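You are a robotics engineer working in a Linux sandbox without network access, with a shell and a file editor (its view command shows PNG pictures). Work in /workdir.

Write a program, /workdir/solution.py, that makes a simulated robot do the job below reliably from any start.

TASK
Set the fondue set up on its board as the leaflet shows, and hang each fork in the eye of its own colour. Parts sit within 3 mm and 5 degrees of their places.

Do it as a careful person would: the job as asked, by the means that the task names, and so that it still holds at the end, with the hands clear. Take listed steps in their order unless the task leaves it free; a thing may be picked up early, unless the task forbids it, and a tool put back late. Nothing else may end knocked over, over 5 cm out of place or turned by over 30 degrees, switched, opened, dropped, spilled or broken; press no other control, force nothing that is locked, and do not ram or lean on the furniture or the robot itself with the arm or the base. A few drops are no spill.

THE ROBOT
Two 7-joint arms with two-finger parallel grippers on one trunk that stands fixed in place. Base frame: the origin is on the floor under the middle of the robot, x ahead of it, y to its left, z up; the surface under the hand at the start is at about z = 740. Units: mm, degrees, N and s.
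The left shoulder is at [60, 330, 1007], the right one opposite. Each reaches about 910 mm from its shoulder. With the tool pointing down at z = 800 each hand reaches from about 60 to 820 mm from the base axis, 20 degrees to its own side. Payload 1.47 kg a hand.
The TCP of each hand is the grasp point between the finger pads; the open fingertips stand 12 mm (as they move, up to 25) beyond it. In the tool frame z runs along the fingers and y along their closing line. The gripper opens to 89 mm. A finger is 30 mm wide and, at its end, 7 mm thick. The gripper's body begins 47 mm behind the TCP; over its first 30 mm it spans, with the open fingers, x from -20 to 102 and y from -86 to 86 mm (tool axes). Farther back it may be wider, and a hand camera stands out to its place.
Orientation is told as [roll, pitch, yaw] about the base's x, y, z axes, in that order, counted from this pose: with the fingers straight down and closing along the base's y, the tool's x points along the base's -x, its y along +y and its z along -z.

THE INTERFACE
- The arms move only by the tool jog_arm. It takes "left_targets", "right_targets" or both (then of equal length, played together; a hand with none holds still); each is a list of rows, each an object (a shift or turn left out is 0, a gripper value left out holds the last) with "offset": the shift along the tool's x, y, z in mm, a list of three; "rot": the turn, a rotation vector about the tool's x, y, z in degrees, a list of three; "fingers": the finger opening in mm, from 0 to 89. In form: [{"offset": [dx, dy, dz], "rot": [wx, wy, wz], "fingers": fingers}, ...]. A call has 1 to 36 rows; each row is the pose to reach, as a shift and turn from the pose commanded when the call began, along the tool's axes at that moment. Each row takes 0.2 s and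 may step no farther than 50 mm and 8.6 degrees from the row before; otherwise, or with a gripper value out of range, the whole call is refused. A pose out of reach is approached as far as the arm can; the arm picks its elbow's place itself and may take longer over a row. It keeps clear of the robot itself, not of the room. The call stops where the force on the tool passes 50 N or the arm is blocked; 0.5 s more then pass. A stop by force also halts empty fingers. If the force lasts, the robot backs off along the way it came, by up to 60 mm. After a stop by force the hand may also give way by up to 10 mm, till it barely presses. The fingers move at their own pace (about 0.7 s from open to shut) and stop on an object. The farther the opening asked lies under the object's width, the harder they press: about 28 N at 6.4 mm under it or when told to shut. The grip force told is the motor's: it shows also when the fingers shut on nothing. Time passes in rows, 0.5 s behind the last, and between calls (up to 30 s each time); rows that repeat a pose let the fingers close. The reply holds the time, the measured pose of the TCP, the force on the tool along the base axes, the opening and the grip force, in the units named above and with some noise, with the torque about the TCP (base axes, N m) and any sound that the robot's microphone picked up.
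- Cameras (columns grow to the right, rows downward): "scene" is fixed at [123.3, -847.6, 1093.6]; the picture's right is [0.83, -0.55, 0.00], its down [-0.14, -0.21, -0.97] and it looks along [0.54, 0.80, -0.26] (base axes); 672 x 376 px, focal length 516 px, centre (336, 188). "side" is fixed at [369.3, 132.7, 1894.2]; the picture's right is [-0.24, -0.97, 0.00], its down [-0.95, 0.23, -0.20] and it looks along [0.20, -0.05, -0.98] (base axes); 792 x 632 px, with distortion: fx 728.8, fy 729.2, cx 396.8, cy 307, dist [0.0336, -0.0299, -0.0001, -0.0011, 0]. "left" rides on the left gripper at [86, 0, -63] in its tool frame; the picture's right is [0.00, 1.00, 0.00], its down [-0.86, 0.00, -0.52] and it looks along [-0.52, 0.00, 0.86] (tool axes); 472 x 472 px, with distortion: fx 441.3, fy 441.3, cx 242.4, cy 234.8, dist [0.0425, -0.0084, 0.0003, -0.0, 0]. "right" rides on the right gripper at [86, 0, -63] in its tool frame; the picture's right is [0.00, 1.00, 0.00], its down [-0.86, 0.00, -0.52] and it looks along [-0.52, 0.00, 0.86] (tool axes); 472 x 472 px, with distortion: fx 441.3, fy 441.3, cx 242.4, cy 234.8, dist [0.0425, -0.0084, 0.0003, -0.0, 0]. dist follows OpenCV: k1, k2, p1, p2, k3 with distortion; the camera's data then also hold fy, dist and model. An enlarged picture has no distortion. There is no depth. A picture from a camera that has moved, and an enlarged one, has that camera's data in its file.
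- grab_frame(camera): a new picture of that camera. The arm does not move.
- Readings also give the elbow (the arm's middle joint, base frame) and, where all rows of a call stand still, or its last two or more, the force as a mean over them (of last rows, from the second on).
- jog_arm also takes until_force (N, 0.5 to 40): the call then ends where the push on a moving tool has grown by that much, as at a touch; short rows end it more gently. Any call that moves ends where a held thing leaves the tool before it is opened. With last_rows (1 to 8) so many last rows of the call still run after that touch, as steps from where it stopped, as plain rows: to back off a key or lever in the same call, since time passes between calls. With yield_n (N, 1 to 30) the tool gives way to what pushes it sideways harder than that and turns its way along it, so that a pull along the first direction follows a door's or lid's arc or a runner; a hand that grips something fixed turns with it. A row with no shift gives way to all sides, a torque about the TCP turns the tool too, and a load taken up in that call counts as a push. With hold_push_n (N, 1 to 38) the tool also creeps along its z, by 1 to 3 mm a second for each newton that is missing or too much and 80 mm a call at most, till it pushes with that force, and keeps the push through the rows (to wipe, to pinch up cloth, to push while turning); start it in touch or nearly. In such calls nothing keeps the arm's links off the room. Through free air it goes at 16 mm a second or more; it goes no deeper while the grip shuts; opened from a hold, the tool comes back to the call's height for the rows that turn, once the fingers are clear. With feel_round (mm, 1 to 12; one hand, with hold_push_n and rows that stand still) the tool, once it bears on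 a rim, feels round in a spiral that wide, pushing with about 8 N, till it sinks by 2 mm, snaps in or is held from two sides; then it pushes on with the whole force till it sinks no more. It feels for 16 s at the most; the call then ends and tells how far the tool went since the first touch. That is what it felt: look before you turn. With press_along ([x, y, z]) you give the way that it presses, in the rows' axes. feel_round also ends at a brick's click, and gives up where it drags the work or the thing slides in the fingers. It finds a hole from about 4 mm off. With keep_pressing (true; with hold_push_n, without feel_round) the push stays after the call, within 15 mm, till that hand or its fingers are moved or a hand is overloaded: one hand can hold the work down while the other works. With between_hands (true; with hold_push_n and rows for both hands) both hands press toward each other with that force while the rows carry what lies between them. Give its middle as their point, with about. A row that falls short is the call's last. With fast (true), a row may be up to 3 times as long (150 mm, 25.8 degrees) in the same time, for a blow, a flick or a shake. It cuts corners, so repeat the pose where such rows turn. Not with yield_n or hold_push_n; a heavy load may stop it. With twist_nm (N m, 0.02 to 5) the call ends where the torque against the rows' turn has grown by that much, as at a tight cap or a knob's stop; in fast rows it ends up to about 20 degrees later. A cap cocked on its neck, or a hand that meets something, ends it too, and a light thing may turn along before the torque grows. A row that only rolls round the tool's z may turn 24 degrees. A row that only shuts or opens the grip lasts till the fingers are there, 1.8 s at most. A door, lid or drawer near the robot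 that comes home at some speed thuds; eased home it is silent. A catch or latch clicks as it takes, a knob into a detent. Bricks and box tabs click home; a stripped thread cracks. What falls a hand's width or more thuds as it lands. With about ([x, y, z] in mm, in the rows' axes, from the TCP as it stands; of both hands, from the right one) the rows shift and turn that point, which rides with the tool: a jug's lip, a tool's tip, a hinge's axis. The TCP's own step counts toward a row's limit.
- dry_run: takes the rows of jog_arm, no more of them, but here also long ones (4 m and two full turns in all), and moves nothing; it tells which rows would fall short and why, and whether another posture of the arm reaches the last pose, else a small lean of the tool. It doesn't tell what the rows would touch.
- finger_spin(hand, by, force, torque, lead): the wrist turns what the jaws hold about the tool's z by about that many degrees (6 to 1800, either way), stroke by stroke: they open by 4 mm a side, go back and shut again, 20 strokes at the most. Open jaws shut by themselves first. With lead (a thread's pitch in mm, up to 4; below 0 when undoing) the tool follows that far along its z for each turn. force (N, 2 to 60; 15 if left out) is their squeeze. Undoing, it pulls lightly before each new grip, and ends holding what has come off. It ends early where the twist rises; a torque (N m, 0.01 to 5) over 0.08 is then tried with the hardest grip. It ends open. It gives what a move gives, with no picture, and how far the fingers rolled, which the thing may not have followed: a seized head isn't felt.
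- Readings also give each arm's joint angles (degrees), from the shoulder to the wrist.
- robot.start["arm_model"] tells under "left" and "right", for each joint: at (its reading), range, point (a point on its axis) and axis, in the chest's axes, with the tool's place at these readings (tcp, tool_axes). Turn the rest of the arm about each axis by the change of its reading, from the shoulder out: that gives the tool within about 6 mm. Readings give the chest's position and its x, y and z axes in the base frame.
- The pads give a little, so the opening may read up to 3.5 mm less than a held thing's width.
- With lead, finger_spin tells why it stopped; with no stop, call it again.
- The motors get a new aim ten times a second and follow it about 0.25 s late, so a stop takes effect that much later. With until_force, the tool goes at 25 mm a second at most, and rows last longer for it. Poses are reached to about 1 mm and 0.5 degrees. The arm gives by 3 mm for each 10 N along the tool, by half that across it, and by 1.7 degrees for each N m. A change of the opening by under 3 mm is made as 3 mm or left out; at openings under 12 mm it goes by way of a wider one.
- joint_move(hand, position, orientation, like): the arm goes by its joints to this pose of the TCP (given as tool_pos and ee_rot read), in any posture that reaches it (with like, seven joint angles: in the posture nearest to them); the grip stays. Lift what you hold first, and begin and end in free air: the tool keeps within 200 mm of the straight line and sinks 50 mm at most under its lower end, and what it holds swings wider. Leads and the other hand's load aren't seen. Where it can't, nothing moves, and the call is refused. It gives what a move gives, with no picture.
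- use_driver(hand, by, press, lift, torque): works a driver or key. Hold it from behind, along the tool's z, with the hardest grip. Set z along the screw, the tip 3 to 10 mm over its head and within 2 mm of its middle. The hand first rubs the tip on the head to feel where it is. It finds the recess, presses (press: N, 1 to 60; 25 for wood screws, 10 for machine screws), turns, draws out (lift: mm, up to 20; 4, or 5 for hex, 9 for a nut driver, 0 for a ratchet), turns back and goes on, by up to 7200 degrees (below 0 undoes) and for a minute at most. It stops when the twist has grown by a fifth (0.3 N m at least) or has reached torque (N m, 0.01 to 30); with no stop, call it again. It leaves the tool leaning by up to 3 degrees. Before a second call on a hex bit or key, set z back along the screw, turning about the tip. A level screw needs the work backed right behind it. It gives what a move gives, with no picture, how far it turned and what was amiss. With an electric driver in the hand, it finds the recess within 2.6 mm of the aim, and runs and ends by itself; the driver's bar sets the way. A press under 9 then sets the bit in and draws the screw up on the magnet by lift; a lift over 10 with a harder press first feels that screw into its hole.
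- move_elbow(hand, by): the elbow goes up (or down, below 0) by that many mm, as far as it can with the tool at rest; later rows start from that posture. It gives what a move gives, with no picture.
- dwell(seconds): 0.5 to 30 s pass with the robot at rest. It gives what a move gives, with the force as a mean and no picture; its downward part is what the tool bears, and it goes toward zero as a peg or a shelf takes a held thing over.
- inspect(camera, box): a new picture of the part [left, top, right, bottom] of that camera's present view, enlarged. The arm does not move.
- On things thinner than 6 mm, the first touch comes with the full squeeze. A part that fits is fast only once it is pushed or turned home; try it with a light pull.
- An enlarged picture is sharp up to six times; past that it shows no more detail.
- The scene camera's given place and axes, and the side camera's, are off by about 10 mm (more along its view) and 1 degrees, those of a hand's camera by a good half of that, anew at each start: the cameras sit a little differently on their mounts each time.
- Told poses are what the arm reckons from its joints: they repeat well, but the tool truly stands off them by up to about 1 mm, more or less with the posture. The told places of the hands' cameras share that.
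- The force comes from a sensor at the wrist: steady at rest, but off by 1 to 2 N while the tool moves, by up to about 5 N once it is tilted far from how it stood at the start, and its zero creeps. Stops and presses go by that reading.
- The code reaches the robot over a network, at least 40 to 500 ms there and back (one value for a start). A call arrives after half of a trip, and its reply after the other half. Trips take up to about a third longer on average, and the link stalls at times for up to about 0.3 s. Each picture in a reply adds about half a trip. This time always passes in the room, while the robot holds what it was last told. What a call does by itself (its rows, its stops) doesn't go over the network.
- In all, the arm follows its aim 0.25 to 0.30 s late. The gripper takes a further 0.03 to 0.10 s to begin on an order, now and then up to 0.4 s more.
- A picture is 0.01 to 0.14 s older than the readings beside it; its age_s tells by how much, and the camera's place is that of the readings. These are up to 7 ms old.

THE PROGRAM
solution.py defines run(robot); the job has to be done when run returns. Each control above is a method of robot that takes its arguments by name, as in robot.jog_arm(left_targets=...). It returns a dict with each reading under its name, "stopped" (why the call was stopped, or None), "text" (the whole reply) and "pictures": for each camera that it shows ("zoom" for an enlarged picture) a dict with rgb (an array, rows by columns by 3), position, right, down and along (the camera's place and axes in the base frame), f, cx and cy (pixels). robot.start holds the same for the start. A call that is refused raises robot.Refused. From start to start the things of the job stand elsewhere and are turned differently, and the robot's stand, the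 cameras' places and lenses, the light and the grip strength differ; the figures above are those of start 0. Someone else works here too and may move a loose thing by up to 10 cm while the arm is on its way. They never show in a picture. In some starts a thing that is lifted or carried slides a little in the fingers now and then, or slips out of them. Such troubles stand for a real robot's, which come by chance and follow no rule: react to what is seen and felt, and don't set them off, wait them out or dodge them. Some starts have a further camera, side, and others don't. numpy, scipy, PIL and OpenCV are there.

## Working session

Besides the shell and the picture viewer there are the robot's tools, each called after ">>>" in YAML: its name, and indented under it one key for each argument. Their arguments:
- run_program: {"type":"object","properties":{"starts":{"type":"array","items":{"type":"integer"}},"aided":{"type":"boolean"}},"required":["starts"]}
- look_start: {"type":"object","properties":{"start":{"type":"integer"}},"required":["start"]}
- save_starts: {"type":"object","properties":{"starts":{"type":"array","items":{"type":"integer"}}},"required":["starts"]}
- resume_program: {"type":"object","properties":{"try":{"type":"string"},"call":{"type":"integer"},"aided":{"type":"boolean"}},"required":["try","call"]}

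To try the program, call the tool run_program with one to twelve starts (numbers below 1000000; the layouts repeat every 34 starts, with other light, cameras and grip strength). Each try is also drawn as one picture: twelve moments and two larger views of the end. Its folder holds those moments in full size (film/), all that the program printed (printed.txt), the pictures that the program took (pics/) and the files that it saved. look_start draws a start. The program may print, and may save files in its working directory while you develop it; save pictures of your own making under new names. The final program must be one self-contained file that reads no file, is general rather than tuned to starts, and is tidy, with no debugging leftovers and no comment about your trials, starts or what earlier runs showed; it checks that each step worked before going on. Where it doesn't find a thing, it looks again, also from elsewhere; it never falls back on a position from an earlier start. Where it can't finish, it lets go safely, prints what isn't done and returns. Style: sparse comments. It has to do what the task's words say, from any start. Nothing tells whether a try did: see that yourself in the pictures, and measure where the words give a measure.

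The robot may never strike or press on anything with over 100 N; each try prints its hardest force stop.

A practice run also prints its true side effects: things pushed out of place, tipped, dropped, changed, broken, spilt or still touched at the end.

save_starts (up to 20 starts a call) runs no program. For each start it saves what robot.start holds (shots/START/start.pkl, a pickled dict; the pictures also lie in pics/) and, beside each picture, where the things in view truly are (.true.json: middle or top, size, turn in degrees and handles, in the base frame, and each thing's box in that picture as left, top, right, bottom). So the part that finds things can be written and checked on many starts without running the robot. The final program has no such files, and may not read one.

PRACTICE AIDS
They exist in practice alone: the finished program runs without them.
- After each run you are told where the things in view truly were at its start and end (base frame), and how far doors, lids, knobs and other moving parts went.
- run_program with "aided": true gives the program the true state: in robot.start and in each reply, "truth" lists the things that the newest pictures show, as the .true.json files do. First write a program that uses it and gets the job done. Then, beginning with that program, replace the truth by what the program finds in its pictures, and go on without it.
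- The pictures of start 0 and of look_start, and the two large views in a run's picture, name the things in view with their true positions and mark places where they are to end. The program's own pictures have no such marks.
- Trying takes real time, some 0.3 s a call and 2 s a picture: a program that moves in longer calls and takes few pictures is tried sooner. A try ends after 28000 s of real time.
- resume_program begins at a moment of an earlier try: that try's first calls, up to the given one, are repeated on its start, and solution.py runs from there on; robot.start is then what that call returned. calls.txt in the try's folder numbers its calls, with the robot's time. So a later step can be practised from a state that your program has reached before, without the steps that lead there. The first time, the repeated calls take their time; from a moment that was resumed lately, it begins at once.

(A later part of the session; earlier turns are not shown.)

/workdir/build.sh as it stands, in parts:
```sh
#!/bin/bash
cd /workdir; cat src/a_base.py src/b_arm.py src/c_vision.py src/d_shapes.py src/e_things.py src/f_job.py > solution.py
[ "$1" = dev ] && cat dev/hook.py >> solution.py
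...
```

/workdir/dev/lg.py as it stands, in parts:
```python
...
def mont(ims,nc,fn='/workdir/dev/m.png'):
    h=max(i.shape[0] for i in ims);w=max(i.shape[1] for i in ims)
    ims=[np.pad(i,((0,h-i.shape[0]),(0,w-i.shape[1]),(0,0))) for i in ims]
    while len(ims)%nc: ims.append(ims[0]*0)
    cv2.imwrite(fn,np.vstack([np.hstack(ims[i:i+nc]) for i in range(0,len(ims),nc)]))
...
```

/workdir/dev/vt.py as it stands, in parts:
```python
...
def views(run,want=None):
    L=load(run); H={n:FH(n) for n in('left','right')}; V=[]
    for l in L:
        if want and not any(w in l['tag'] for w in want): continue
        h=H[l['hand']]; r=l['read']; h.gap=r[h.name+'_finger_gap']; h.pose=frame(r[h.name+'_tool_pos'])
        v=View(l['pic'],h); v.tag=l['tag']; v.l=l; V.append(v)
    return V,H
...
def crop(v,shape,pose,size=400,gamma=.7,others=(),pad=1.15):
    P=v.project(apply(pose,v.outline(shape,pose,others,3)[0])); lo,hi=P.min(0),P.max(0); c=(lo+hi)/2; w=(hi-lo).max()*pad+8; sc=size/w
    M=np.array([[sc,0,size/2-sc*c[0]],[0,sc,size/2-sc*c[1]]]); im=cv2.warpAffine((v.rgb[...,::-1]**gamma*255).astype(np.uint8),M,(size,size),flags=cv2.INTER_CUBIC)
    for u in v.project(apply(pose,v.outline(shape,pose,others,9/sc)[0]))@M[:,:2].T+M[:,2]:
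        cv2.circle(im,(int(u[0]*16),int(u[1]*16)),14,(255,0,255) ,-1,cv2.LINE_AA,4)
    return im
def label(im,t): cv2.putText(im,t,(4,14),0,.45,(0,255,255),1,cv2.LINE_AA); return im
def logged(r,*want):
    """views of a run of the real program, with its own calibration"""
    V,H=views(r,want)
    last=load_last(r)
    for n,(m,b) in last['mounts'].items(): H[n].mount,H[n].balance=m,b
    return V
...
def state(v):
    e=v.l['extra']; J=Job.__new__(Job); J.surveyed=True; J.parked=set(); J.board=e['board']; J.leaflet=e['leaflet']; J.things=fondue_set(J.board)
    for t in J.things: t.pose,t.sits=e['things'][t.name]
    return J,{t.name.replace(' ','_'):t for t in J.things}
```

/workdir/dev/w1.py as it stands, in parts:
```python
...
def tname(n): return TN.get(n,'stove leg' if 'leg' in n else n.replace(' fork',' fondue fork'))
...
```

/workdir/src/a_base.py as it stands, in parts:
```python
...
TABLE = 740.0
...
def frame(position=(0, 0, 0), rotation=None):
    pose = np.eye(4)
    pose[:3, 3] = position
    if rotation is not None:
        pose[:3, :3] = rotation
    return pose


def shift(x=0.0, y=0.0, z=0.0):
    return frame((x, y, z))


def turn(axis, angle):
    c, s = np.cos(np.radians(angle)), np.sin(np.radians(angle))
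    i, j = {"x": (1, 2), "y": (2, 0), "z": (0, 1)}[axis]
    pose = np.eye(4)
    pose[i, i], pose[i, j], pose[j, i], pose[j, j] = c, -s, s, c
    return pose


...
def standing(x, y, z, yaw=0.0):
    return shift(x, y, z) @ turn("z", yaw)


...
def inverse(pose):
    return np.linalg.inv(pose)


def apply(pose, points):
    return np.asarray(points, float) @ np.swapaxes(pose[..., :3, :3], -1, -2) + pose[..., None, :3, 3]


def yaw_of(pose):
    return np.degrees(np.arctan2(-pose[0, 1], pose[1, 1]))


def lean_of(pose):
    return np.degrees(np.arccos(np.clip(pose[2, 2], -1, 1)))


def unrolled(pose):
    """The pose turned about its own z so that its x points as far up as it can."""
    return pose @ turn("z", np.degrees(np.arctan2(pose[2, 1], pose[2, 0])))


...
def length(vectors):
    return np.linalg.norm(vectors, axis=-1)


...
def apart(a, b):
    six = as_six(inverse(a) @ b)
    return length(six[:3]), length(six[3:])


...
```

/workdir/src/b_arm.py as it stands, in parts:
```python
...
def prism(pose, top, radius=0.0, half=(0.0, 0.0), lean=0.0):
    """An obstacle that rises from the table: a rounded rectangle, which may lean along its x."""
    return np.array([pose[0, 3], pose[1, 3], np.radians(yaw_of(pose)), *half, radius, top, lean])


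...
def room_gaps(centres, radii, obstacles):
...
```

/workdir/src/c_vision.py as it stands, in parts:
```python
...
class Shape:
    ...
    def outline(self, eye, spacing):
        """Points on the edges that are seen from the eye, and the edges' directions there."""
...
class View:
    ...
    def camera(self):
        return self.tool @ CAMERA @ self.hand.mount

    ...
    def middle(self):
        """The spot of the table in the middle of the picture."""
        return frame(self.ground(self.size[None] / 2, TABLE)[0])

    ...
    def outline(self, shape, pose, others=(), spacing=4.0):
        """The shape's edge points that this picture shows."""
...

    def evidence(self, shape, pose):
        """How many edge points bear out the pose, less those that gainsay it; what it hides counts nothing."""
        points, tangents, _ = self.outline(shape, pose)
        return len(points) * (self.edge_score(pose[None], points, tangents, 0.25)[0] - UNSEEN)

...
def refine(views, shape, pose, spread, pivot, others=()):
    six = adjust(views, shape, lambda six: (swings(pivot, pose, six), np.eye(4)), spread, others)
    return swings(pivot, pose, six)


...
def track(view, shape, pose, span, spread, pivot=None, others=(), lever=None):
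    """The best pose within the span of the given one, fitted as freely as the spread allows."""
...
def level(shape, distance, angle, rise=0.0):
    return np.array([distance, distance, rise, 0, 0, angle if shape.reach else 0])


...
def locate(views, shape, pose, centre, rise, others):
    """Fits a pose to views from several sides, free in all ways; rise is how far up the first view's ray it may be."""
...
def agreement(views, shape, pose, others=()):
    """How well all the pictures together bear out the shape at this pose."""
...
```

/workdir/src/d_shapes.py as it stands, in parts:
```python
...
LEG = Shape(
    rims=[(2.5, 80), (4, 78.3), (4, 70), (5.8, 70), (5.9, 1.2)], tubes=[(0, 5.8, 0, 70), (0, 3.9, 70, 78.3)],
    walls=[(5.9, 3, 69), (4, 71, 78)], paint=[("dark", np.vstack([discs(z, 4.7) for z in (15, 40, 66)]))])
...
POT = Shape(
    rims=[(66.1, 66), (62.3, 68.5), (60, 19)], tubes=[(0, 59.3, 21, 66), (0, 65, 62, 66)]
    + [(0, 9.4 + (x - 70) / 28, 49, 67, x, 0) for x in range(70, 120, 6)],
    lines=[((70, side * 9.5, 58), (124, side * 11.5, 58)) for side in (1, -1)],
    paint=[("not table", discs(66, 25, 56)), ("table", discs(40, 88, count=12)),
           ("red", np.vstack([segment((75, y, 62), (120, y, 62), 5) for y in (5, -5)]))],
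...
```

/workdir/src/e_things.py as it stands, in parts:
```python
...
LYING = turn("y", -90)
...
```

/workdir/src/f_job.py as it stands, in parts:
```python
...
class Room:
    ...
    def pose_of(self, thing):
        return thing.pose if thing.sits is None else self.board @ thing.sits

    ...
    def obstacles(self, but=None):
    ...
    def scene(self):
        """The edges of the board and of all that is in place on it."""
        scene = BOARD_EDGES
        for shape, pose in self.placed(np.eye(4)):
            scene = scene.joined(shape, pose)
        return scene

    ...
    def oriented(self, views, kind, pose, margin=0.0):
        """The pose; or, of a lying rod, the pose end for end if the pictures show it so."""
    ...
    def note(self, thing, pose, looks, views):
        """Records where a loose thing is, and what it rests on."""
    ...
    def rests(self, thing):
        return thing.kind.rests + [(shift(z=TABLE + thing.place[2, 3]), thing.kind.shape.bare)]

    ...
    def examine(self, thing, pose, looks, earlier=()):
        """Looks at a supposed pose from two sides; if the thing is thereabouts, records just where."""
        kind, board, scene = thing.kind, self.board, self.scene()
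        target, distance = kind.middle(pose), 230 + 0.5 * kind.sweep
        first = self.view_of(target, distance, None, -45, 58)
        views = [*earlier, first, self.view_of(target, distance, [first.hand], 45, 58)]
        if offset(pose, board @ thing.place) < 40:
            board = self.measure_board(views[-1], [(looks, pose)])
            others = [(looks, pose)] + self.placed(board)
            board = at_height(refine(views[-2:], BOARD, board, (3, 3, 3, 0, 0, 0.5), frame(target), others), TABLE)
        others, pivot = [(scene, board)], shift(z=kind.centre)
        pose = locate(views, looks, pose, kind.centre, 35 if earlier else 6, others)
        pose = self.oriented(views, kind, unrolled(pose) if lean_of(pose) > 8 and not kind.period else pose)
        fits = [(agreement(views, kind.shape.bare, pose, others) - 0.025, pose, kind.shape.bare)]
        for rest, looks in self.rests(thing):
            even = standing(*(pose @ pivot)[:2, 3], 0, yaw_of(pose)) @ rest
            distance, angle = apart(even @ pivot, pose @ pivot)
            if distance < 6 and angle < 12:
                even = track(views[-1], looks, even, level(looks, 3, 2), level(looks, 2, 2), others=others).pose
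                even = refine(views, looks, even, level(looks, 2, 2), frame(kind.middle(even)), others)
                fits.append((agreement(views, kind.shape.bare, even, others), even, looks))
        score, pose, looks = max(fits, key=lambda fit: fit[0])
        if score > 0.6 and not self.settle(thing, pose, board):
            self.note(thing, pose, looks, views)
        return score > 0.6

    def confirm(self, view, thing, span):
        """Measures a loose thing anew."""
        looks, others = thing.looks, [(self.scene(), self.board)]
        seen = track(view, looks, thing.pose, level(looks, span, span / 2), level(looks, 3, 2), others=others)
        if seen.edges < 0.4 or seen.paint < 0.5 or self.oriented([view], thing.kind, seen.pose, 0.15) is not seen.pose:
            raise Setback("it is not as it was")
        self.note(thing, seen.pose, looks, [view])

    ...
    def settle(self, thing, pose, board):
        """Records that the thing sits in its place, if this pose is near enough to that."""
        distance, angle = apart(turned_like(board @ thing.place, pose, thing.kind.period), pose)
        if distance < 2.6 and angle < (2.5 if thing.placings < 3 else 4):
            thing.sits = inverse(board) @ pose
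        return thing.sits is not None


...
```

```bash
cd /workdir/dev; sleep 45; cat w11a.txt; grep -n "purple" -B3 -A6 ../runs/017_start56/out.txt | cut -c1-220 | head -70
```

```text
56 sight purple_fork doubt
56 after purple_fork doubt
hover bowl     10 rms [0.84 0.79 1.02 1.2 ] max [1.8 1.9 2.1 2.2] mean [-0.18 -0.18] [ 0.87 -0.23]
hover tin      10 rms [0.93 0.78 0.69 0.68] max [1.5 1.1 1.2 1.2] mean [-0.46 -0.16] [-0.15 -0.34]
hover cover    10 rms [0.94 0.85 0.86 0.9 ] max [1.6 1.6 1.6 1.6] mean [-0.02 -0.44] [ 0.4  -0.57]
hover snuffer  13 rms [1.23 0.85 0.62 0.62] max [2.8 1.7 0.8 0.9] mean [-0.3  -0.39] [ 0.11 -0.2 ]
hover leg      29 rms [1.41 0.98 0.67 0.63] max [2.4 1.5 1.2 1.2] mean [-0.16 -0.12] [-0.01 -0.13]
hover ring     9 rms [1.14 0.88 0.89 1.01] max [1.8 1.4 1.6 1.7] mean [-0.37 -0.01] [-0.58  0.19]
hover pot      10 rms [1.08 1.2  1.4  1.52] max [1.7 2.1 2.6 2.9] mean [-0.2  -0.35] [-0.33 -0.37]
hover guard    9 rms [0.92 0.91 1.06 1.18] max [1.7 1.4 1.5 1.9] mean [ 0.06 -0.5 ] [ 0.24 -0.72]
hover fork     45 rms [1.17 0.86 0.7  0.71] max [2.  1.6 1.2 1.2] mean [ 0.13 -0.37] [-0.23 -0.08]
verify bowl     10 rms [0.57 0.51 0.52 0.56] max [1.2 0.9 1.  1.1] mean [-0.05 -0.17] [ 0.18 -0.14]
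verify tin      10 rms [0.79 0.65 0.54 0.51] max [1.6 1.3 1.  0.9] mean [-0.12 -0.09] [-0.02 -0.17]
verify cover    10 rms [0.78 0.66 0.59 0.57] max [1.4 1.1 0.9 1.1] mean [-0.14 -0.34] [-0.07 -0.32]
verify snuffer  13 rms [1.35 0.97 0.72 0.69] max [2.1 1.6 1.3 1.1] mean [ 0.09 -0.2 ] [ 0.18 -0.13]
verify leg      29 rms [1.29 0.89 0.7  0.75] max [2.6 1.8 1.4 1.5] mean [-0.31 -0.09] [-0.23 -0.18]
verify ring     9 rms [1.05 0.78 0.63 0.63] max [1.8 1.  0.9 0.9] mean [-0.26  0.05] [-0.31  0.25]
verify guard    9 rms [0.88 0.77 0.82 0.89] max [1.5 1.4 1.3 1.4] mean [ 0.44 -0.36] [-0.05 -0.41]
verify fork     45 rms [1.17 0.88 0.72 0.72] max [2.3 1.8 1.4 1.4] mean [-0.12 -0.17] [-0.4   0.01]
83-[261 485s]   sight 0.61/0.83 0.62/0.82 0.62/1.00 held moved [-0.1  0.3  0.7  0.2  0.4  0. ]  board [-1.7 -0.5] -0.7 err[ 0.5 -0.6  0. ]
84-[263 491s]   lower 0.7 [-0.4 -0.2  0.1]
85-[266 495s]   verify splash guard True 0.81/1.00 0.74/0.83 0.75/0.83 [-1.   1.1 -0. ] err[ 2.4 -1.   1. ]
86:[266 495s] purple fork right tilt 22 margin 29
87-[276 512s]   confirm 0.70/1.00 
88-[278 514s]   confirm 0.72/1.00 
89-[281 520s]   picked gap 12.9 force 27.5
90-[288 530s]   sight 0.63/0.28 0.62/0.28 0.71/0.30 0.71/0.30 0.58/1.00 held moved [ 0.6  0.4  0.2 -0.3  0.2 -0.1]  board [0. 0.] 0.0 err[-4.4 -0.1  0. ]
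91-[291 534s]   sight 0.65/0.26 0.65/0.25 0.71/0.25 0.71/0.25 0.13/1.00 held moved [-0.1  0.  -0.   0.   0.1 -0.1]  board [ 0.1 -0.1] 0.0 err[-4.4 -0.1  0. ]
92:[293 540s]   lower hover purple_fork HIGH 113.3 [1.3 0.2 1.1]
93-[297 543s]   sight 0.66/0.27 0.65/0.27 0.73/0.28 0.73/0.28 0.11/1.00 held moved [ 0.3  0.   0.2  0.1 -0.4 -0.1]  board [ 0.1 -0.1] 0.0 err[-4.3 -0.2  0. ]
94:[299 549s]   lower hover purple_fork HIGH 113.3 [ 0.8 -0.4  1. ]
95-[303 552s]   sight 0.67/0.25 0.67/0.24 0.73/0.27 0.73/0.27 0.13/1.00 held moved [ 0.  -0.  -0.1 -0.  -0.2 -0. ]  board [ 0.1 -0.2] 0.0 err[-4.4 -0.3 -0. ]
96:[305 558s]   lower hover purple_fork HIGH 113.2 [ 0.4 -0.7  0.6]
97:[306 560s]   SETBACK hover purple_fork in deliver: it does not go in 
98:[319 581s]   set down purple fork [ 565.8 -344.5  761. ]
99:[333 606s]   examine purple fork True 0.91 loose rel [-494.8  201.1 -159. ] lean 90.0 yaw -92.6  
100:[333 606s]   found purple fork [ 565.4 -343.9  761. ]  
101:[333 606s] purple fork right tilt 22 margin 28
102-[338 615s]   confirm 0.69/1.00 
103-[340 617s]   confirm 0.71/1.00 
104-[343 623s]   picked gap 12.9 force 27.5
105-[350 633s]   sight 0.64/0.29 0.61/0.33 0.71/0.32 0.71/0.32 0.67/1.00 held moved [ 0.7  0.5 -0.4 -0.3  0.2 -0. ]  board [0.  0.3] -0.1 err[-4.4  0.3  0. ]
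106-[353 637s]   sight 0.67/0.32 0.64/0.35 0.71/0.33 0.72/0.33 0.06/1.00 held moved [ 0.   0.   0.   0.   0.  -0.1]  board [-0.1  0.4] -0.1 err[-4.6  0.4 -0. ]
107:[355 643s]   lower hover purple_fork HIGH 113.4 [ 1.1 -0.1  0.9]
108-[359 646s]   sight 0.65/0.27 0.65/0.27 0.73/0.28 0.73/0.28 0.03/1.00 held moved [ 0.1  0.   0.1  0.1 -0.1 -0.1]  board [-0.2  0.4] -0.1 err[-4.6  0.4 -0. ]
109:[361 652s]   lower hover purple_fork HIGH 113.3 [ 0.8 -0.1  1.3]
110-[365 655s]   sight 0.68/0.27 0.68/0.27 0.74/0.29 0.75/0.29 0.10/1.00 held moved [ 0.  -0.   0.  -0.1 -0.1 -0.1]  board [-0.2  0.3] -0.1 err[-4.6  0.3 -0. ]
111:[367 661s]   lower hover purple_fork HIGH 113.1 [1.  0.  1.4]
112:[368 663s]   SETBACK hover purple_fork in deliver: it does not go in 
113:[381 684s]   set down purple fork [ 566.3 -343.6  761. ]
114:[395 709s]   examine purple fork True 0.91 loose rel [-494.9  200.6 -159. ] lean 90.0 yaw -92.5  
115:[395 709s]   found purple fork [ 565.9 -344.   761. ]  
116:[395 709s] purple fork right tilt 22 margin 29
117-[400 718s]   confirm 0.68/1.00 
118-[402 720s]   confirm 0.71/1.00 
119-[405 726s]   picked gap 12.9 force 28.0
120-[412 736s]   sight 0.65/0.28 0.63/0.36 0.71/0.29 0.71/0.29 0.65/1.00 held moved [ 0.7  0.4  0.3 -0.3  0.2 -0. ]  board [-0.  0.] -0.0 err[-4.5 -0.   0. ]
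121-[415 740s]   sight 0.65/0.30 0.65/0.31 0.71/0.34 0.70/0.34 0.11/1.00 held moved [-0.   0.  -0.1  0.   0.  -0.1]  board [-0.  -0.1] -0.0 err[-4.4 -0.1 -0. ]
122:[417 746s]   lower hover purple_fork HIGH 113.5 [ 1.5 -0.6  1.7]
123-[421 749s]   sight 0.65/0.27 0.63/0.36 0.73/0.27 0.73/0.27 0.11/1.00 held moved [ 0.4  0.   0.4  0.1 -0.4 -0. ]  board [-0.  -0.1] -0.0 err[-4.5 -0.1 -0. ]
124:[423 755s]   lower hover purple_fork HIGH 113.6 [ 0.8 -0.3  1.3]
125-[427 758s]   sight 0.67/0.26 0.66/0.34 0.74/0.26 0.74/0.26 0.05/1.00 held moved [-0.1  0.  -0.3  0.  -0.2 -0. ]  board [-0.  -0.1] -0.0 err[-4.4 -0.1 -0. ]
126:[429 764s]   lower hover purple_fork HIGH 113.6 [ 1.  -0.1  0.9]
127:[430 765s]   SETBACK hover purple_fork in deliver: it does not go in 
128:[443 786s]   set down purple fork [ 567.1 -343.3  761. ]
129:[457 810s]   examine purple fork True 0.91 loose rel [-495.   199.9 -159. ] lean 90.0 yaw -92.5  
130:[457 810s]   found purple fork [ 566.6 -344.   761. ]  
131:[457 810s] purple fork right tilt 22 margin 29
132-[462 819s]   confirm 0.74/1.00 
133-[464 822s]   confirm 0.70/1.00 
134-[467 828s]   picked gap 12.9 force 28.2
135-[474 838s]   sight 0.66/0.19 0.62/0.28 0.71/0.32 0.71/0.32 0.68/1.00 held moved [ 0.6  0.4 -0.2 -0.2  0.2 -0.1]  board [-0.3  0.5] -0.1 err[-4.8  0.4  0. ]
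136-[477 842s]   sight 0.66/0.28 0.64/0.35 0.73/0.29 0.73/0.29 0.08/1.00 held moved [-0.1  0.  -0.1  0.1 -0.  -0.1]  board [-0.4  0.4] -0.1 err[-4.9  0.4 -0. ]
137:[479 848s]   lower hover purple_fork HIGH 113.7 [ 1.1 -0.3  1. ]
138-[483 851s]   sight 0.67/0.26 0.63/0.33 0.74/0.27 0.75/0.28 0.04/1.00 held moved [ 0.5  0.   0.6  0.1 -0.5 -0.1]  board [-0.5  0.4] -0.1 err[-5.   0.4 -0. ]
139:[485 857s]   lower hover purple_fork HIGH 114.1 [ 1.  -0.5  1.3]
140-[489 860s]   sight 0.66/0.26 0.61/0.33 0.74/0.28 0.74/0.29 0.05/1.00 held moved [ 0.3  0.   0.3  0.  -0.3 -0. ]  board [-0.5  0.5] -0.1 err[-4.9  0.5 -0. ]
141:[491 866s]   lower hover purple_fork HIGH 114.5 [ 1.1 -0.4  1.6]
142:[492 867s]   SETBACK hover purple_fork in deliver: it does not go in 
143:[505 888s]   set down purple fork [ 566.8 -342.8  761. ]
144:[519 912s]   examine purple fork True 0.91 loose rel [-494.6  199.4 -159. ] lean 90.0 yaw -92.5  
145:[519 912s]   found purple fork [ 567.  -343.6  761. ]  
146:[519 912s] purple fork right tilt 22 margin 28
147-[524 920s]   confirm 0.74/1.00 
148-[526 922s]   confirm 0.73/1.00 
149-[529 928s]   picked gap 12.9 force 27.5
150-[536 938s]   sight 0.64/0.21 0.61/0.20 0.73/0.18 0.72/0.18 0.66/1.00 held moved [ 0.6  0.4 -0.2 -0.2  0.3 -0. ]  board [-0.1 -0.2] -0.0 err[-4.5 -0.2  0. ]
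151-[539 942s]   sight 0.67/0.27 0.67/0.26 0.74/0.29 0.74/0.29 0.15/1.00 held moved [ 0.   0.   0.   0.1  0.  -0.1]  board [-0.1 -0.2] -0.0 err[-4.5 -0.2  0. ]
152:[541 949s]   lower hover purple_fork HIGH 113.1 [ 0.7 -0.2  1.3]
```

```bash
cd /workdir; grep -n "leg" runs/017_start58/out.txt | cut -c1-200 | head -40; grep -n "pot" -A2 runs/017_start60/out.txt | cut -c1-200 | head -20
```

```text
37:[136 240s] leg 1 right tilt 12 margin 30
44:[156 273s]   verify leg 1 True 0.69/1.00 0.71/0.89 0.72/0.89 [-0.1  0.   0. ] err[ 0.  -0.4  0. ]
45:[156 273s] leg 2 right tilt 12 margin 30
51:[167 292s]   SETBACK look leg_2 in transfer: slip 
52:[184 315s]   examine leg 2 True 0.72 loose rel [211.2 220.4 -14. ] lean 90.0 yaw 0.8 err[  3.9 -40.7   8. ] 
53:[184 315s]   found leg 2 [779.9 -98.7 746. ] err[  3.9 -40.7   8. ] 
54:[184 315s]   SETBACK examine leg_2 in transfer: no hand can take it to its place 
55:[199 339s]   examine leg 2 False 0.41   
56:[213 363s]   examine leg 2 True 0.83 loose rel [156.9 213.1  37.2] lean 137.5 yaw -171.0 err[-3.8 13.5 59.2] 
57:[213 363s]   found leg 2 [772.2 -44.5 797.2] err[-3.8 13.5 59.2] 
58:[213 363s]   SETBACK examine leg_2 in transfer: no hand can take it to its place 
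59:[227 386s]   examine leg 2 False 0.51   
60:[242 411s]   examine leg 2 False 0.54   
61:[255 430s]   examine leg 2 True 0.46 loose rel [395.3 147.4 -15. ] lean 0.0 yaw 83.2 err[-0.2 -0.5 -0. ] 
62:[255 430s]   found leg 2 [ 708.8 -283.5  745. ] err[-0.2 -0.5 -0. ] 
63:[255 430s] leg 2 right tilt 12 margin 27
70:[277 469s]   verify leg 2 True 0.64/1.00 0.66/0.88 0.66/0.88 [-0.3 -0.4  0. ] err[0.1 0.5 0. ]
71:[277 469s] leg 3 right tilt 12 margin 30
72:[282 476s]   SETBACK look leg_3 in confirm: it is not as it was 0.29/0.90
73:[298 500s]   examine leg 3 False 0.08   
74:[309 516s]   examine leg 3 False 0.31   
75:[322 537s]   examine leg 3 True 0.70 loose rel [ 97.1 220.5 -28.8] lean 41.7 yaw 5.1 err[  4.1 -34.   -6.8] 
76:[322 537s]   found leg 3 [780.1 -92.  731.2] err[  4.1 -34.   -6.8] 
77:[322 537s]   SETBACK examine leg_3 in transfer: no hand can take it to its place 
78:[334 556s]   examine leg 3 False 0.54   
79:[345 574s]   examine leg 3 True 0.68 loose rel [ 96.5 218.8 -15.8] lean 43.1 yaw 6.7 err[  2.3 -33.4   6.2] 
80:[345 574s]   found leg 3 [778.3 -91.4 744.2] err[  2.3 -33.4   6.2] 
81:[345 574s]   SETBACK examine leg_3 in transfer: no hand can take it to its place 
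82:[359 597s]   examine leg 3 False 0.45   
83:[373 621s]   examine leg 3 True 0.71 loose rel [101.  219.3 -15.2] lean 50.6 yaw 5.5 err[  2.9 -37.9   6.8] 
84:[373 621s]   found leg 3 [778.9 -95.9 744.8] err[  2.9 -37.9   6.8] 
85:[373 621s]   SETBACK examine leg_3 in transfer: no hand can take it to its place 
86:[387 646s]   examine leg 3 False 0.54   
87:[401 670s]   examine leg 3 True 0.83 loose rel [ 47.  213.2  36.3] lean 135.2 yaw -171.8 err[-3.8 16.  58.3] 
88:[401 670s]   found leg 3 [772.2 -42.  796.3] err[-3.8 16.  58.3] 
89:[401 670s]   SETBACK examine leg_3 in transfer: no hand can take it to its place 
90:[415 694s]   examine leg 3 False 0.39   
91:[430 718s]   examine leg 3 False 0.59   
92:[441 735s]   examine leg 3 True 0.79 loose rel [ 33.9 216.6   6.6] lean 117.0 yaw -175.2 err[-0.5 29.2 28.6] 
93:[441 735s]   found leg 3 [775.5 -28.8 766.6] err[-0.5 29.2 28.6] 
70:[227 402s] pot left tilt 18 margin 30
71-[231 409s]   confirm 0.86/0.89 err[-0.2 -0.  -0. ]
72-[233 411s]   confirm 0.77/0.87 err[-0.5  0.5  0. ]
--
77:[253 450s]   examine pot True 0.78 loose rel [-2.1  0.4 -3.5] lean 0.5 yaw -0.6 err[ 1.1  0.5 -2.5] 
78:[253 450s] pot left tilt 18 margin 30
79-[258 458s]   confirm 0.89/0.61 err[-0.4 -0.3 -2.5]
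80-[260 460s]   confirm 0.75/0.81 err[-0.4  0.1 -2.5]
--
85:[279 495s]   examine pot True 0.80 sits rel [-1.8 -0.9  0. ] lean 0.0 yaw 1.0 err[-0.2  1.3  1. ] 
86-[279 495s] splash guard left tilt 10 margin 30
87-[284 502s]   confirm 0.79/0.88 err[-0.2  0.8  0. ]
```

```bash
cd /workdir/dev; python - <<'EOF'
from vt import *
V=logged('/workdir/runs/017_start58','find leg','examine leg')
for i,v in enumerate(V[:30]): print(i,v.tag,v.l['call'],v.l['extra'].get('n_earlier'),[ (x['centre'],x['tilt'],x['yaw']) for x in v.l['truth'] if x['name']=='stove leg' and x['tilt']>30])
print(V[0].l['extra']['leaflet'][:3,3],yaw_of(V[0].l['extra']['leaflet']),V[0].l['extra']['board'][:3,3])
mont([label((v.rgb[...,::-1]*255).astype(np.uint8).copy(),'%d %s'%(i,v.tag)) for i,v in enumerate(V[:6])],3)
EOF
```

```text
0 find leg_2 176 None [([776.0, -58.0, 746.0], 90, 179.0)]
1 examine leg_2 180 1 [([776.0, -58.0, 746.0], 90, 179.0)]
2 examine leg_2 184 1 [([776.0, -58.0, 746.0], 90, 179.0)]
3 find leg_2 188 None [([776.0, -58.0, 746.0], 90, 179.0)]
4 examine leg_2 195 1 [([776.0, -58.0, 746.0], 90, 179.0)]
5 examine leg_2 199 1 [([776.0, -58.0, 746.0], 90, 179.0)]
6 examine leg_2 206 1 [([776.0, -58.0, 746.0], 90, 179.0)]
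7 examine leg_2 209 1 [([776.0, -58.0, 746.0], 90, 179.0)]
8 examine leg_2 213 1 [([776.0, -58.0, 746.0], 90, 179.0)]
9 find leg_2 217 None [([776.0, -58.0, 746.0], 90, 179.0)]
10 examine leg_2 223 1 [([776.0, -58.0, 746.0], 90, 179.0)]
11 examine leg_2 227 1 [([776.0, -58.0, 746.0], 90, 179.0)]
12 examine leg_2 234 1 [([776.0, -58.0, 746.0], 90, 179.0)]
13 examine leg_2 238 1 [([776.0, -58.0, 746.0], 90, 179.0)]
14 examine leg_2 242 1 [([776.0, -58.0, 746.0], 90, 179.0)]
15 examine leg_2 246 1 [([776.0, -58.0, 746.0], 90, 179.0)]
16 examine leg_2 249 1 [([776.0, -58.0, 746.0], 90, 179.0)]
17 examine leg_2 255 1 [([776.0, -58.0, 746.0], 90, 179.0)]
18 find leg_3 287 None [([776.0, -58.0, 746.0], 90, 179.0)]
19 examine leg_3 292 1 [([776.0, -58.0, 746.0], 90, 179.0)]
20 examine leg_3 298 1 [([776.0, -58.0, 746.0], 90, 179.0)]
21 examine leg_3 302 1 [([776.0, -58.0, 746.0], 90, 179.0)]
22 examine leg_3 305 1 [([776.0, -58.0, 746.0], 90, 179.0)]
23 examine leg_3 309 1 [([776.0, -58.0, 746.0], 90, 179.0)]
24 examine leg_3 313 1 [([776.0, -58.0, 746.0], 90, 179.0)]
25 examine leg_3 318 1 [([776.0, -58.0, 746.0], 90, 179.0)]
26 examine leg_3 322 1 [([776.0, -58.0, 746.0], 90, 179.0)]
27 find leg_3 326 None [([776.0, -58.0, 746.0], 90, 179.0)]
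28 examine leg_3 329 1 [([776.0, -58.0, 746.0], 90, 179.0)]
29 examine leg_3 334 1 [([776.0, -58.0, 746.0], 90, 179.0)]
[786.64  18.9  740.  ] 2.0 [ 590.64 -105.1   740.  ]
```

View /workdir/dev/m.png

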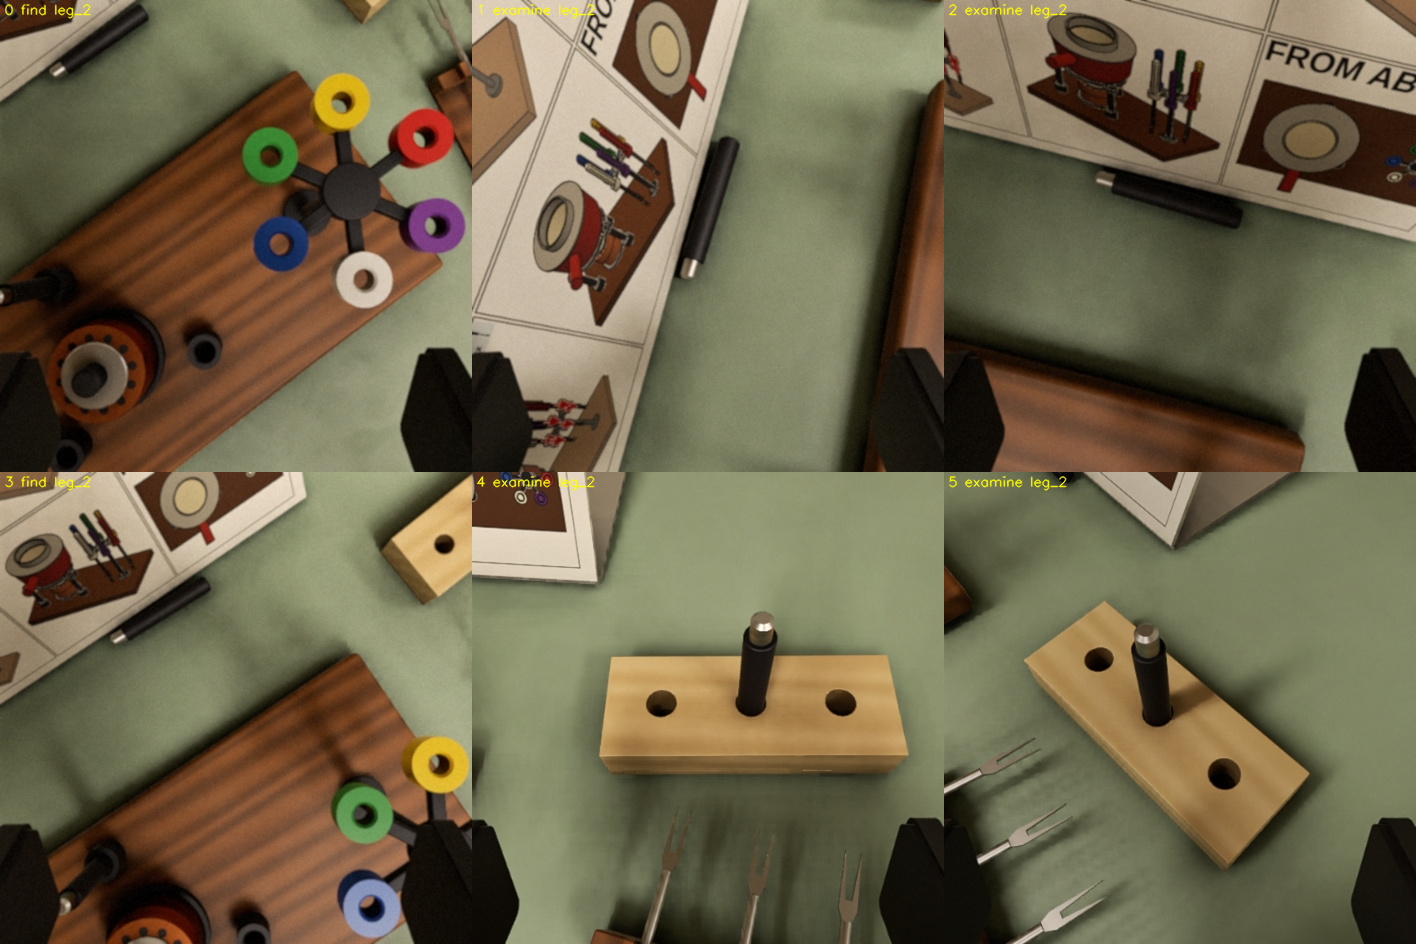

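```bash
cd /workdir && python - <<'EOF'
p='src/f_job.py'; s=open(p).read()
def rep(a,b):
    global s
    assert s.count(a)==1,(s.count(a),a)
    s=s.replace(a,b)
rep(s[s.index('        others, pivot = [(scene, board)], shift(z=kind.centre)'):s.index('    def confirm(')],'''        others, pivot, bare = [(self.scene(), board)], shift(z=kind.centre), kind.shape.bare
        free = locate(views, looks, pose, kind.centre, 35 if earlier else 6, others)
        fits = [(free, bare, 0.9)] if self.borne(thing, free) else []
        for rough, (rest, looks) in itertools.product([free, pose], self.rests(thing)):
            rough = unrolled(rough) if lean_of(rough) > 8 and not kind.period else rough
            even = standing(*(rough @ pivot)[:2, 3], 0, yaw_of(rough)) @ rest
            distance, angle = apart(even @ pivot, rough @ pivot)
            if distance < 6 and angle < 12:
                even = track(views[-1], looks, even, level(looks, 4, 2), level(looks, 2, 2), others=others).pose
                fits.append((refine(views, looks, even, level(looks, 2, 2), frame(kind.middle(even)), others), looks, 1))
        if any(weight == 1 and np.less(apart(fit @ pivot, free @ pivot)[0], 6) and lean_of(inverse(fit) @ free) < 2.5
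               for fit, _, weight in fits):
            fits = [fit for fit in fits if fit[2] == 1]
        fits = [fit for fit in fits if agreement(views, bare, fit[0], others) > 0.6 and self.vacant(thing, fit[0])]
        if not fits:
            return False
        pose, looks, _ = max(fits, key=lambda fit: fit[2] * sum(view.evidence(bare, fit[0], others) for view in views))
        pose = self.oriented(views, kind, unrolled(pose) if lean_of(pose) > 8 and not kind.period else pose)
        if not self.settle(thing, pose, board):
            self.note(thing, pose, looks, views)
        return True

    def borne(self, thing, pose):
        """Whether the thing could rest so: not in the table, and not in the air."""
        kind = thing.kind
        axis, lean = kind.axis(pose, 12), np.radians(lean_of(pose))
        above = axis[:, 2] - min(kind.radius, 2 if kind.hangs else 99) * np.sin(lean) - TABLE
        leans_on = room_gaps(axis, kind.radius, self.obstacles(but=thing)).min() < 8
        return above.min() > -4 and (leans_on or above.max() < 12 or (not kind.rod and above.min() < 5))

    def vacant(self, thing, pose):
        """Whether no like thing is known to be there."""
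        return not any(other is not thing and other.kind is thing.kind and self.pose_of(other) is not None
                       and length(thing.kind.middle(self.pose_of(other)) - thing.kind.middle(pose)) < 10
                       for other in self.things)

''')
rep('kind, board, scene = thing.kind, self.board, self.scene()\n        target','kind, board = thing.kind, self.board\n        target')
open(p,'w').write(s)
p='src/c_vision.py'; s=open(p).read()
rep('''    def evidence(self, shape, pose):''','''    def evidence(self, shape, pose, others=()):''')
rep('''        points, tangents, _ = self.outline(shape, pose)
        return len(points)''','''        points, tangents, _ = self.outline(shape, pose, others)
        return len(points)''')
open(p,'w').write(s)
EOF
cd dev; cat > w13.py <<'EOF'
# all examines on logs, also those of searches
from w1 import *
import vt
for r in sorted(glob.glob(sys.argv[1])):
    if not os.path.exists(r+'/log.pkl'): continue
    V=logged(r,'examine','find'); i=0; last=None
    while i<len(V):
        a=V[i]
        if a.tag.startswith('find') or i+1>=len(V) or V[i+1].tag!=a.tag or not np.array_equal(V[i+1].l['extra'].get('pose'),a.l['extra']['pose']): last=a; i+=1; continue
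        b=V[i+1]; i+=2; n=a.l['extra']['n_earlier']
        if len(sys.argv)>2 and not n: continue
        J,T=state(a); t=T[a.tag.split()[1]]; pose=a.l['extra']['pose']; J.hands=[a.hand]; a.hand.brink=282; t.pose=t.sits=None
        for o in J.things:
            if o.pose is not None and 'leg' in o.name and abs(o.pose[2,3]-745)<.1: o.holder=[prism(o.pose,TABLE+25,28)]
        looks=min(J.rests(t),key=lambda x:abs(x[0][2,3]-pose[2,3])+abs(lean_of(x[0])-lean_of(pose)))[1] if n else t.kind.shape.bare
        q=[a,b]; J.view_of=lambda *x,**k:q.pop(0); t0=time.time()
        try: ok=J.examine(t,pose,looks,[last] if n else [])
        except Setback as e: ok=str(e)
        TT=[x for v in (a,b) for x in v.l['truth'] if x['name']==tname(t.name)]; P=J.pose_of(t); k=t.kind
        me=None if P is None else apply(P,[(30*(k.shape is POT),0,np.mean(k.extent))])[0]
        x=min(TT,key=lambda x:length(x['centre']-(pose[:3,3] if P is None else me))) if TT else None
        print(r[-2:],a.l['call'],t.name,n,ok,'sits' if t.sits is not None else '',P is not None and (me.round(1),round(lean_of(P)),round(yaw_of(P))),'| true',x and (x['centre'],x['tilt'],x['yaw']),'| from',k.middle(pose).round(),'%.0fs'%(time.time()-t0),flush=True)
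    del V
EOF
(OMP_NUM_THREADS=1 python w13.py '/workdir/runs/014*' > w13a.txt 2>&1 &); OMP_NUM_THREADS=1 python w13.py '/workdir/runs/017*' | sed 's/array//g; s/\.0\b//g'; sleep 20; sed 's/array//g; s/\.0\b//g' w13a.txt
```

```text
56 157 leg 1 0 True sits (([747. ,  36.7, 800. ]), 0, -41) | true ([745, 36, 800], 0, -135) | from [744.  36. 795.] 1s
56 242 pot 0 True sits (([746.2, -17.1, 864.5]), 0, 3) | true ([744, -17, 864], 0, 92) | from [747. -17. 878.] 1s
56 329 purple fork 1 True  (([ 622.7, -342.8,  761. ]), 90, 1) | true None | from [ 565. -344.  761.] 1s
56 391 purple fork 1 True  (([ 623.4, -342.8,  761. ]), 90, 1) | true None | from [ 566. -344.  761.] 1s
56 453 purple fork 1 True  (([ 624.1, -342.9,  761. ]), 90, 1) | true None | from [ 566. -344.  761.] 1s
56 515 purple fork 1 True  (([ 624.6, -342.4,  761. ]), 90, 1) | true None | from [ 567. -343.  761.] 1s
56 577 purple fork 1 True  (([ 624.8, -341.7,  761. ]), 90, 1) | true None | from [ 567. -342.  761.] 1s
57 143 snuffer 0 True  (([613.1, 110.3, 806. ]), 0, 43) | true ([612, 110, 806], 0, 145) | from [610. 112. 811.] 1s
57 195 leg 1 0 True sits (([672.7, 111.3, 800. ]), 0, 55) | true ([672, 112, 800], 0, -14) | from [673. 112. 795.] 1s
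57 282 pot 0 True sits (([581. , 111.3, 864.5]), 0, -178) | true ([581, 111, 864], 0, -89) | from [580. 112. 878.] 1s
58 180 leg 2 1 True  (([778.2, -58.1, 751.2]), 83, -86) | true ([776, -58, 746], 90, 179) | from [778. -64. 746.] 1s
58 195 leg 2 1 False  False | true ([709, -283, 785], 0, -84) | from [ 739. -259.  746.] 1s
58 209 leg 2 1 True  (([779.1, -58.7, 746. ]), 90, -88) | true ([776, -58, 746], 90, 179) | from [779. -63. 746.] 1s
58 223 leg 2 1 False  False | true ([709, -283, 785], 0, -84) | from [ 739. -258.  746.] 1s
58 238 leg 2 1 False  False | true ([651, 58, 800], 0, -51) | from [679. 117. 746.] 1s
58 249 leg 2 1 False  False | true ([709, -283, 785], 0, -84) | from [ 709. -286.  780.] 1s
58 292 leg 3 1 False  False | true ([776, -58, 746], 90, 179) | from [ 576. -167.  766.] 1s
58 305 leg 3 1 False  False | true ([776, -58, 746], 90, 179) | from [ 741. -255.  746.] 1s
58 318 leg 3 1 True  (([779.1, -58.3, 746. ]), 90, -89) | true ([776, -58, 746], 90, 179) | from [779. -68. 746.] 1s
58 329 leg 3 1 False  False | true ([776, -58, 746], 90, 179) | from [ 736. -248.  766.] 1s
58 341 leg 3 1 True  (([779.1, -58.4, 746. ]), 90, -88) | true ([776, -58, 746], 90, 179) | from [779. -63. 746.] 1s
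58 355 leg 3 1 False  False | true ([776, -58, 746], 90, 179) | from [ 739. -259.  746.] 1s
58 369 leg 3 1 True  (([779. , -58.5, 746. ]), 90, -88) | true ([776, -58, 746], 90, 179) | from [779. -64. 746.] 1s
58 383 leg 3 1 False  False | true ([776, -58, 746], 90, 179) | from [ 739. -259.  746.] 1s
58 397 leg 3 1 True  (([779.1, -58.6, 746. ]), 90, -88) | true ([776, -58, 746], 90, 179) | from [779. -64. 746.] 1s
58 411 leg 3 1 False  False | true ([776, -58, 746], 90, 179) | from [ 739. -259.  746.] 1s
58 426 leg 3 1 False  False | true ([651, 58, 800], 0, -51) | from [679. 113. 746.] 1s
58 437 leg 3 1 True  (([778.9, -58.6, 746. ]), 90, -87) | true ([776, -58, 746], 90, 179) | from [779. -63. 746.] 1s
58 448 leg 3 1 False  False | true ([776, -58, 746], 90, 179) | from [ 736. -247.  766.] 1s
58 461 leg 3 1 False  False | true ([651, 58, 800], 0, -51) | from [679. 112. 746.] 1s
58 479 leg 3 1 False  False | true ([651, 58, 800], 0, -51) | from [678.  -0. 746.] 1s
58 490 leg 3 1 True  (([778.9, -58.7, 746. ]), 90, -88) | true ([776, -58, 746], 90, 179) | from [779. -63. 746.] 1s
58 504 leg 3 1 False  False | true ([776, -58, 746], 90, 179) | from [ 739. -259.  746.] 1s
58 519 leg 3 1 False  False | true ([651, 58, 800], 0, -51) | from [679. 112. 746.] 1s
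59 242 pot 0 True sits (([530.5,  62.3, 864.5]), 0, 179) | true ([531, 63, 864], 0, -91) | from [529.  61. 878.] 1s
60 162 leg 1 0 True sits (([722.8,  63.1, 800. ]), 0, -1) | true ([722, 62, 800], 0, -89) | from [722.  62. 795.] 1s
60 249 pot 0 True sits (([631.2,  62.8, 864.5]), 0, 180) | true ([631, 62, 864], 0, -91) | from [630.  63. 878.] 1s
60 275 pot 0 True sits (([632. ,  63. , 864.5]), 0, -179) | true ([632, 62, 864], 0, -90) | from [630.  62. 878.] 1s
61 195 leg 3 1 True  (([ 763. , -319.3,  785. ]), 0, 0) | true ([763, -319, 785], 0, -96) | from [ 763. -319.  780.] 1s
61 262 pot 0 True sits (([604.4,  53.4, 864.5]), 0, 176) | true ([604, 54, 864], 0, -94) | from [604.  53. 878.] 1s
61 319 green fork 1 True  (([ 588.9, -401.7,  761. ]), 90, 3) | true ([589, -402, 761], 90, -87) | from [ 532. -405.  761.] 1s
61 440 red fork 0 True sits (([ 623.6, -146.4,  862.5]), 0, -162) | true ([624, -145, 862], 0, 108) | from [ 624. -146.  920.] 1s
61 494 purple fork 1 True  (([ 594.9, -366.1,  761. ]), 90, 2) | true None | from [ 537. -368.  761.] 1s
```

```bash
cd /workdir/dev; sed 's/array//g; s/\.0\b//g' w13a.txt | cut -c1-170; python - <<'EOF'
from vt import *
V=logged('/workdir/runs/017_start58','find leg','examine leg')
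T=shift(776,-58,746)@turn('z',-91)@LYING@shift(z=-40); E=shift(779,-58.5,746)@turn('z',-88)@LYING@shift(z=-40)
mont([crop(V[i],LEG,P,400,.6,pad=1.3) for P in (T,E) for i in (0,1,2)],3)
for i in (0,1,2): print(V[i].camera[:3,3],V[i].hand.name)
EOF
```

```text
[ 598.76  -54.83 1062.35] left
[753.98   8.46 971.1 ] left
[752.6  -74.22 981.66] left
```

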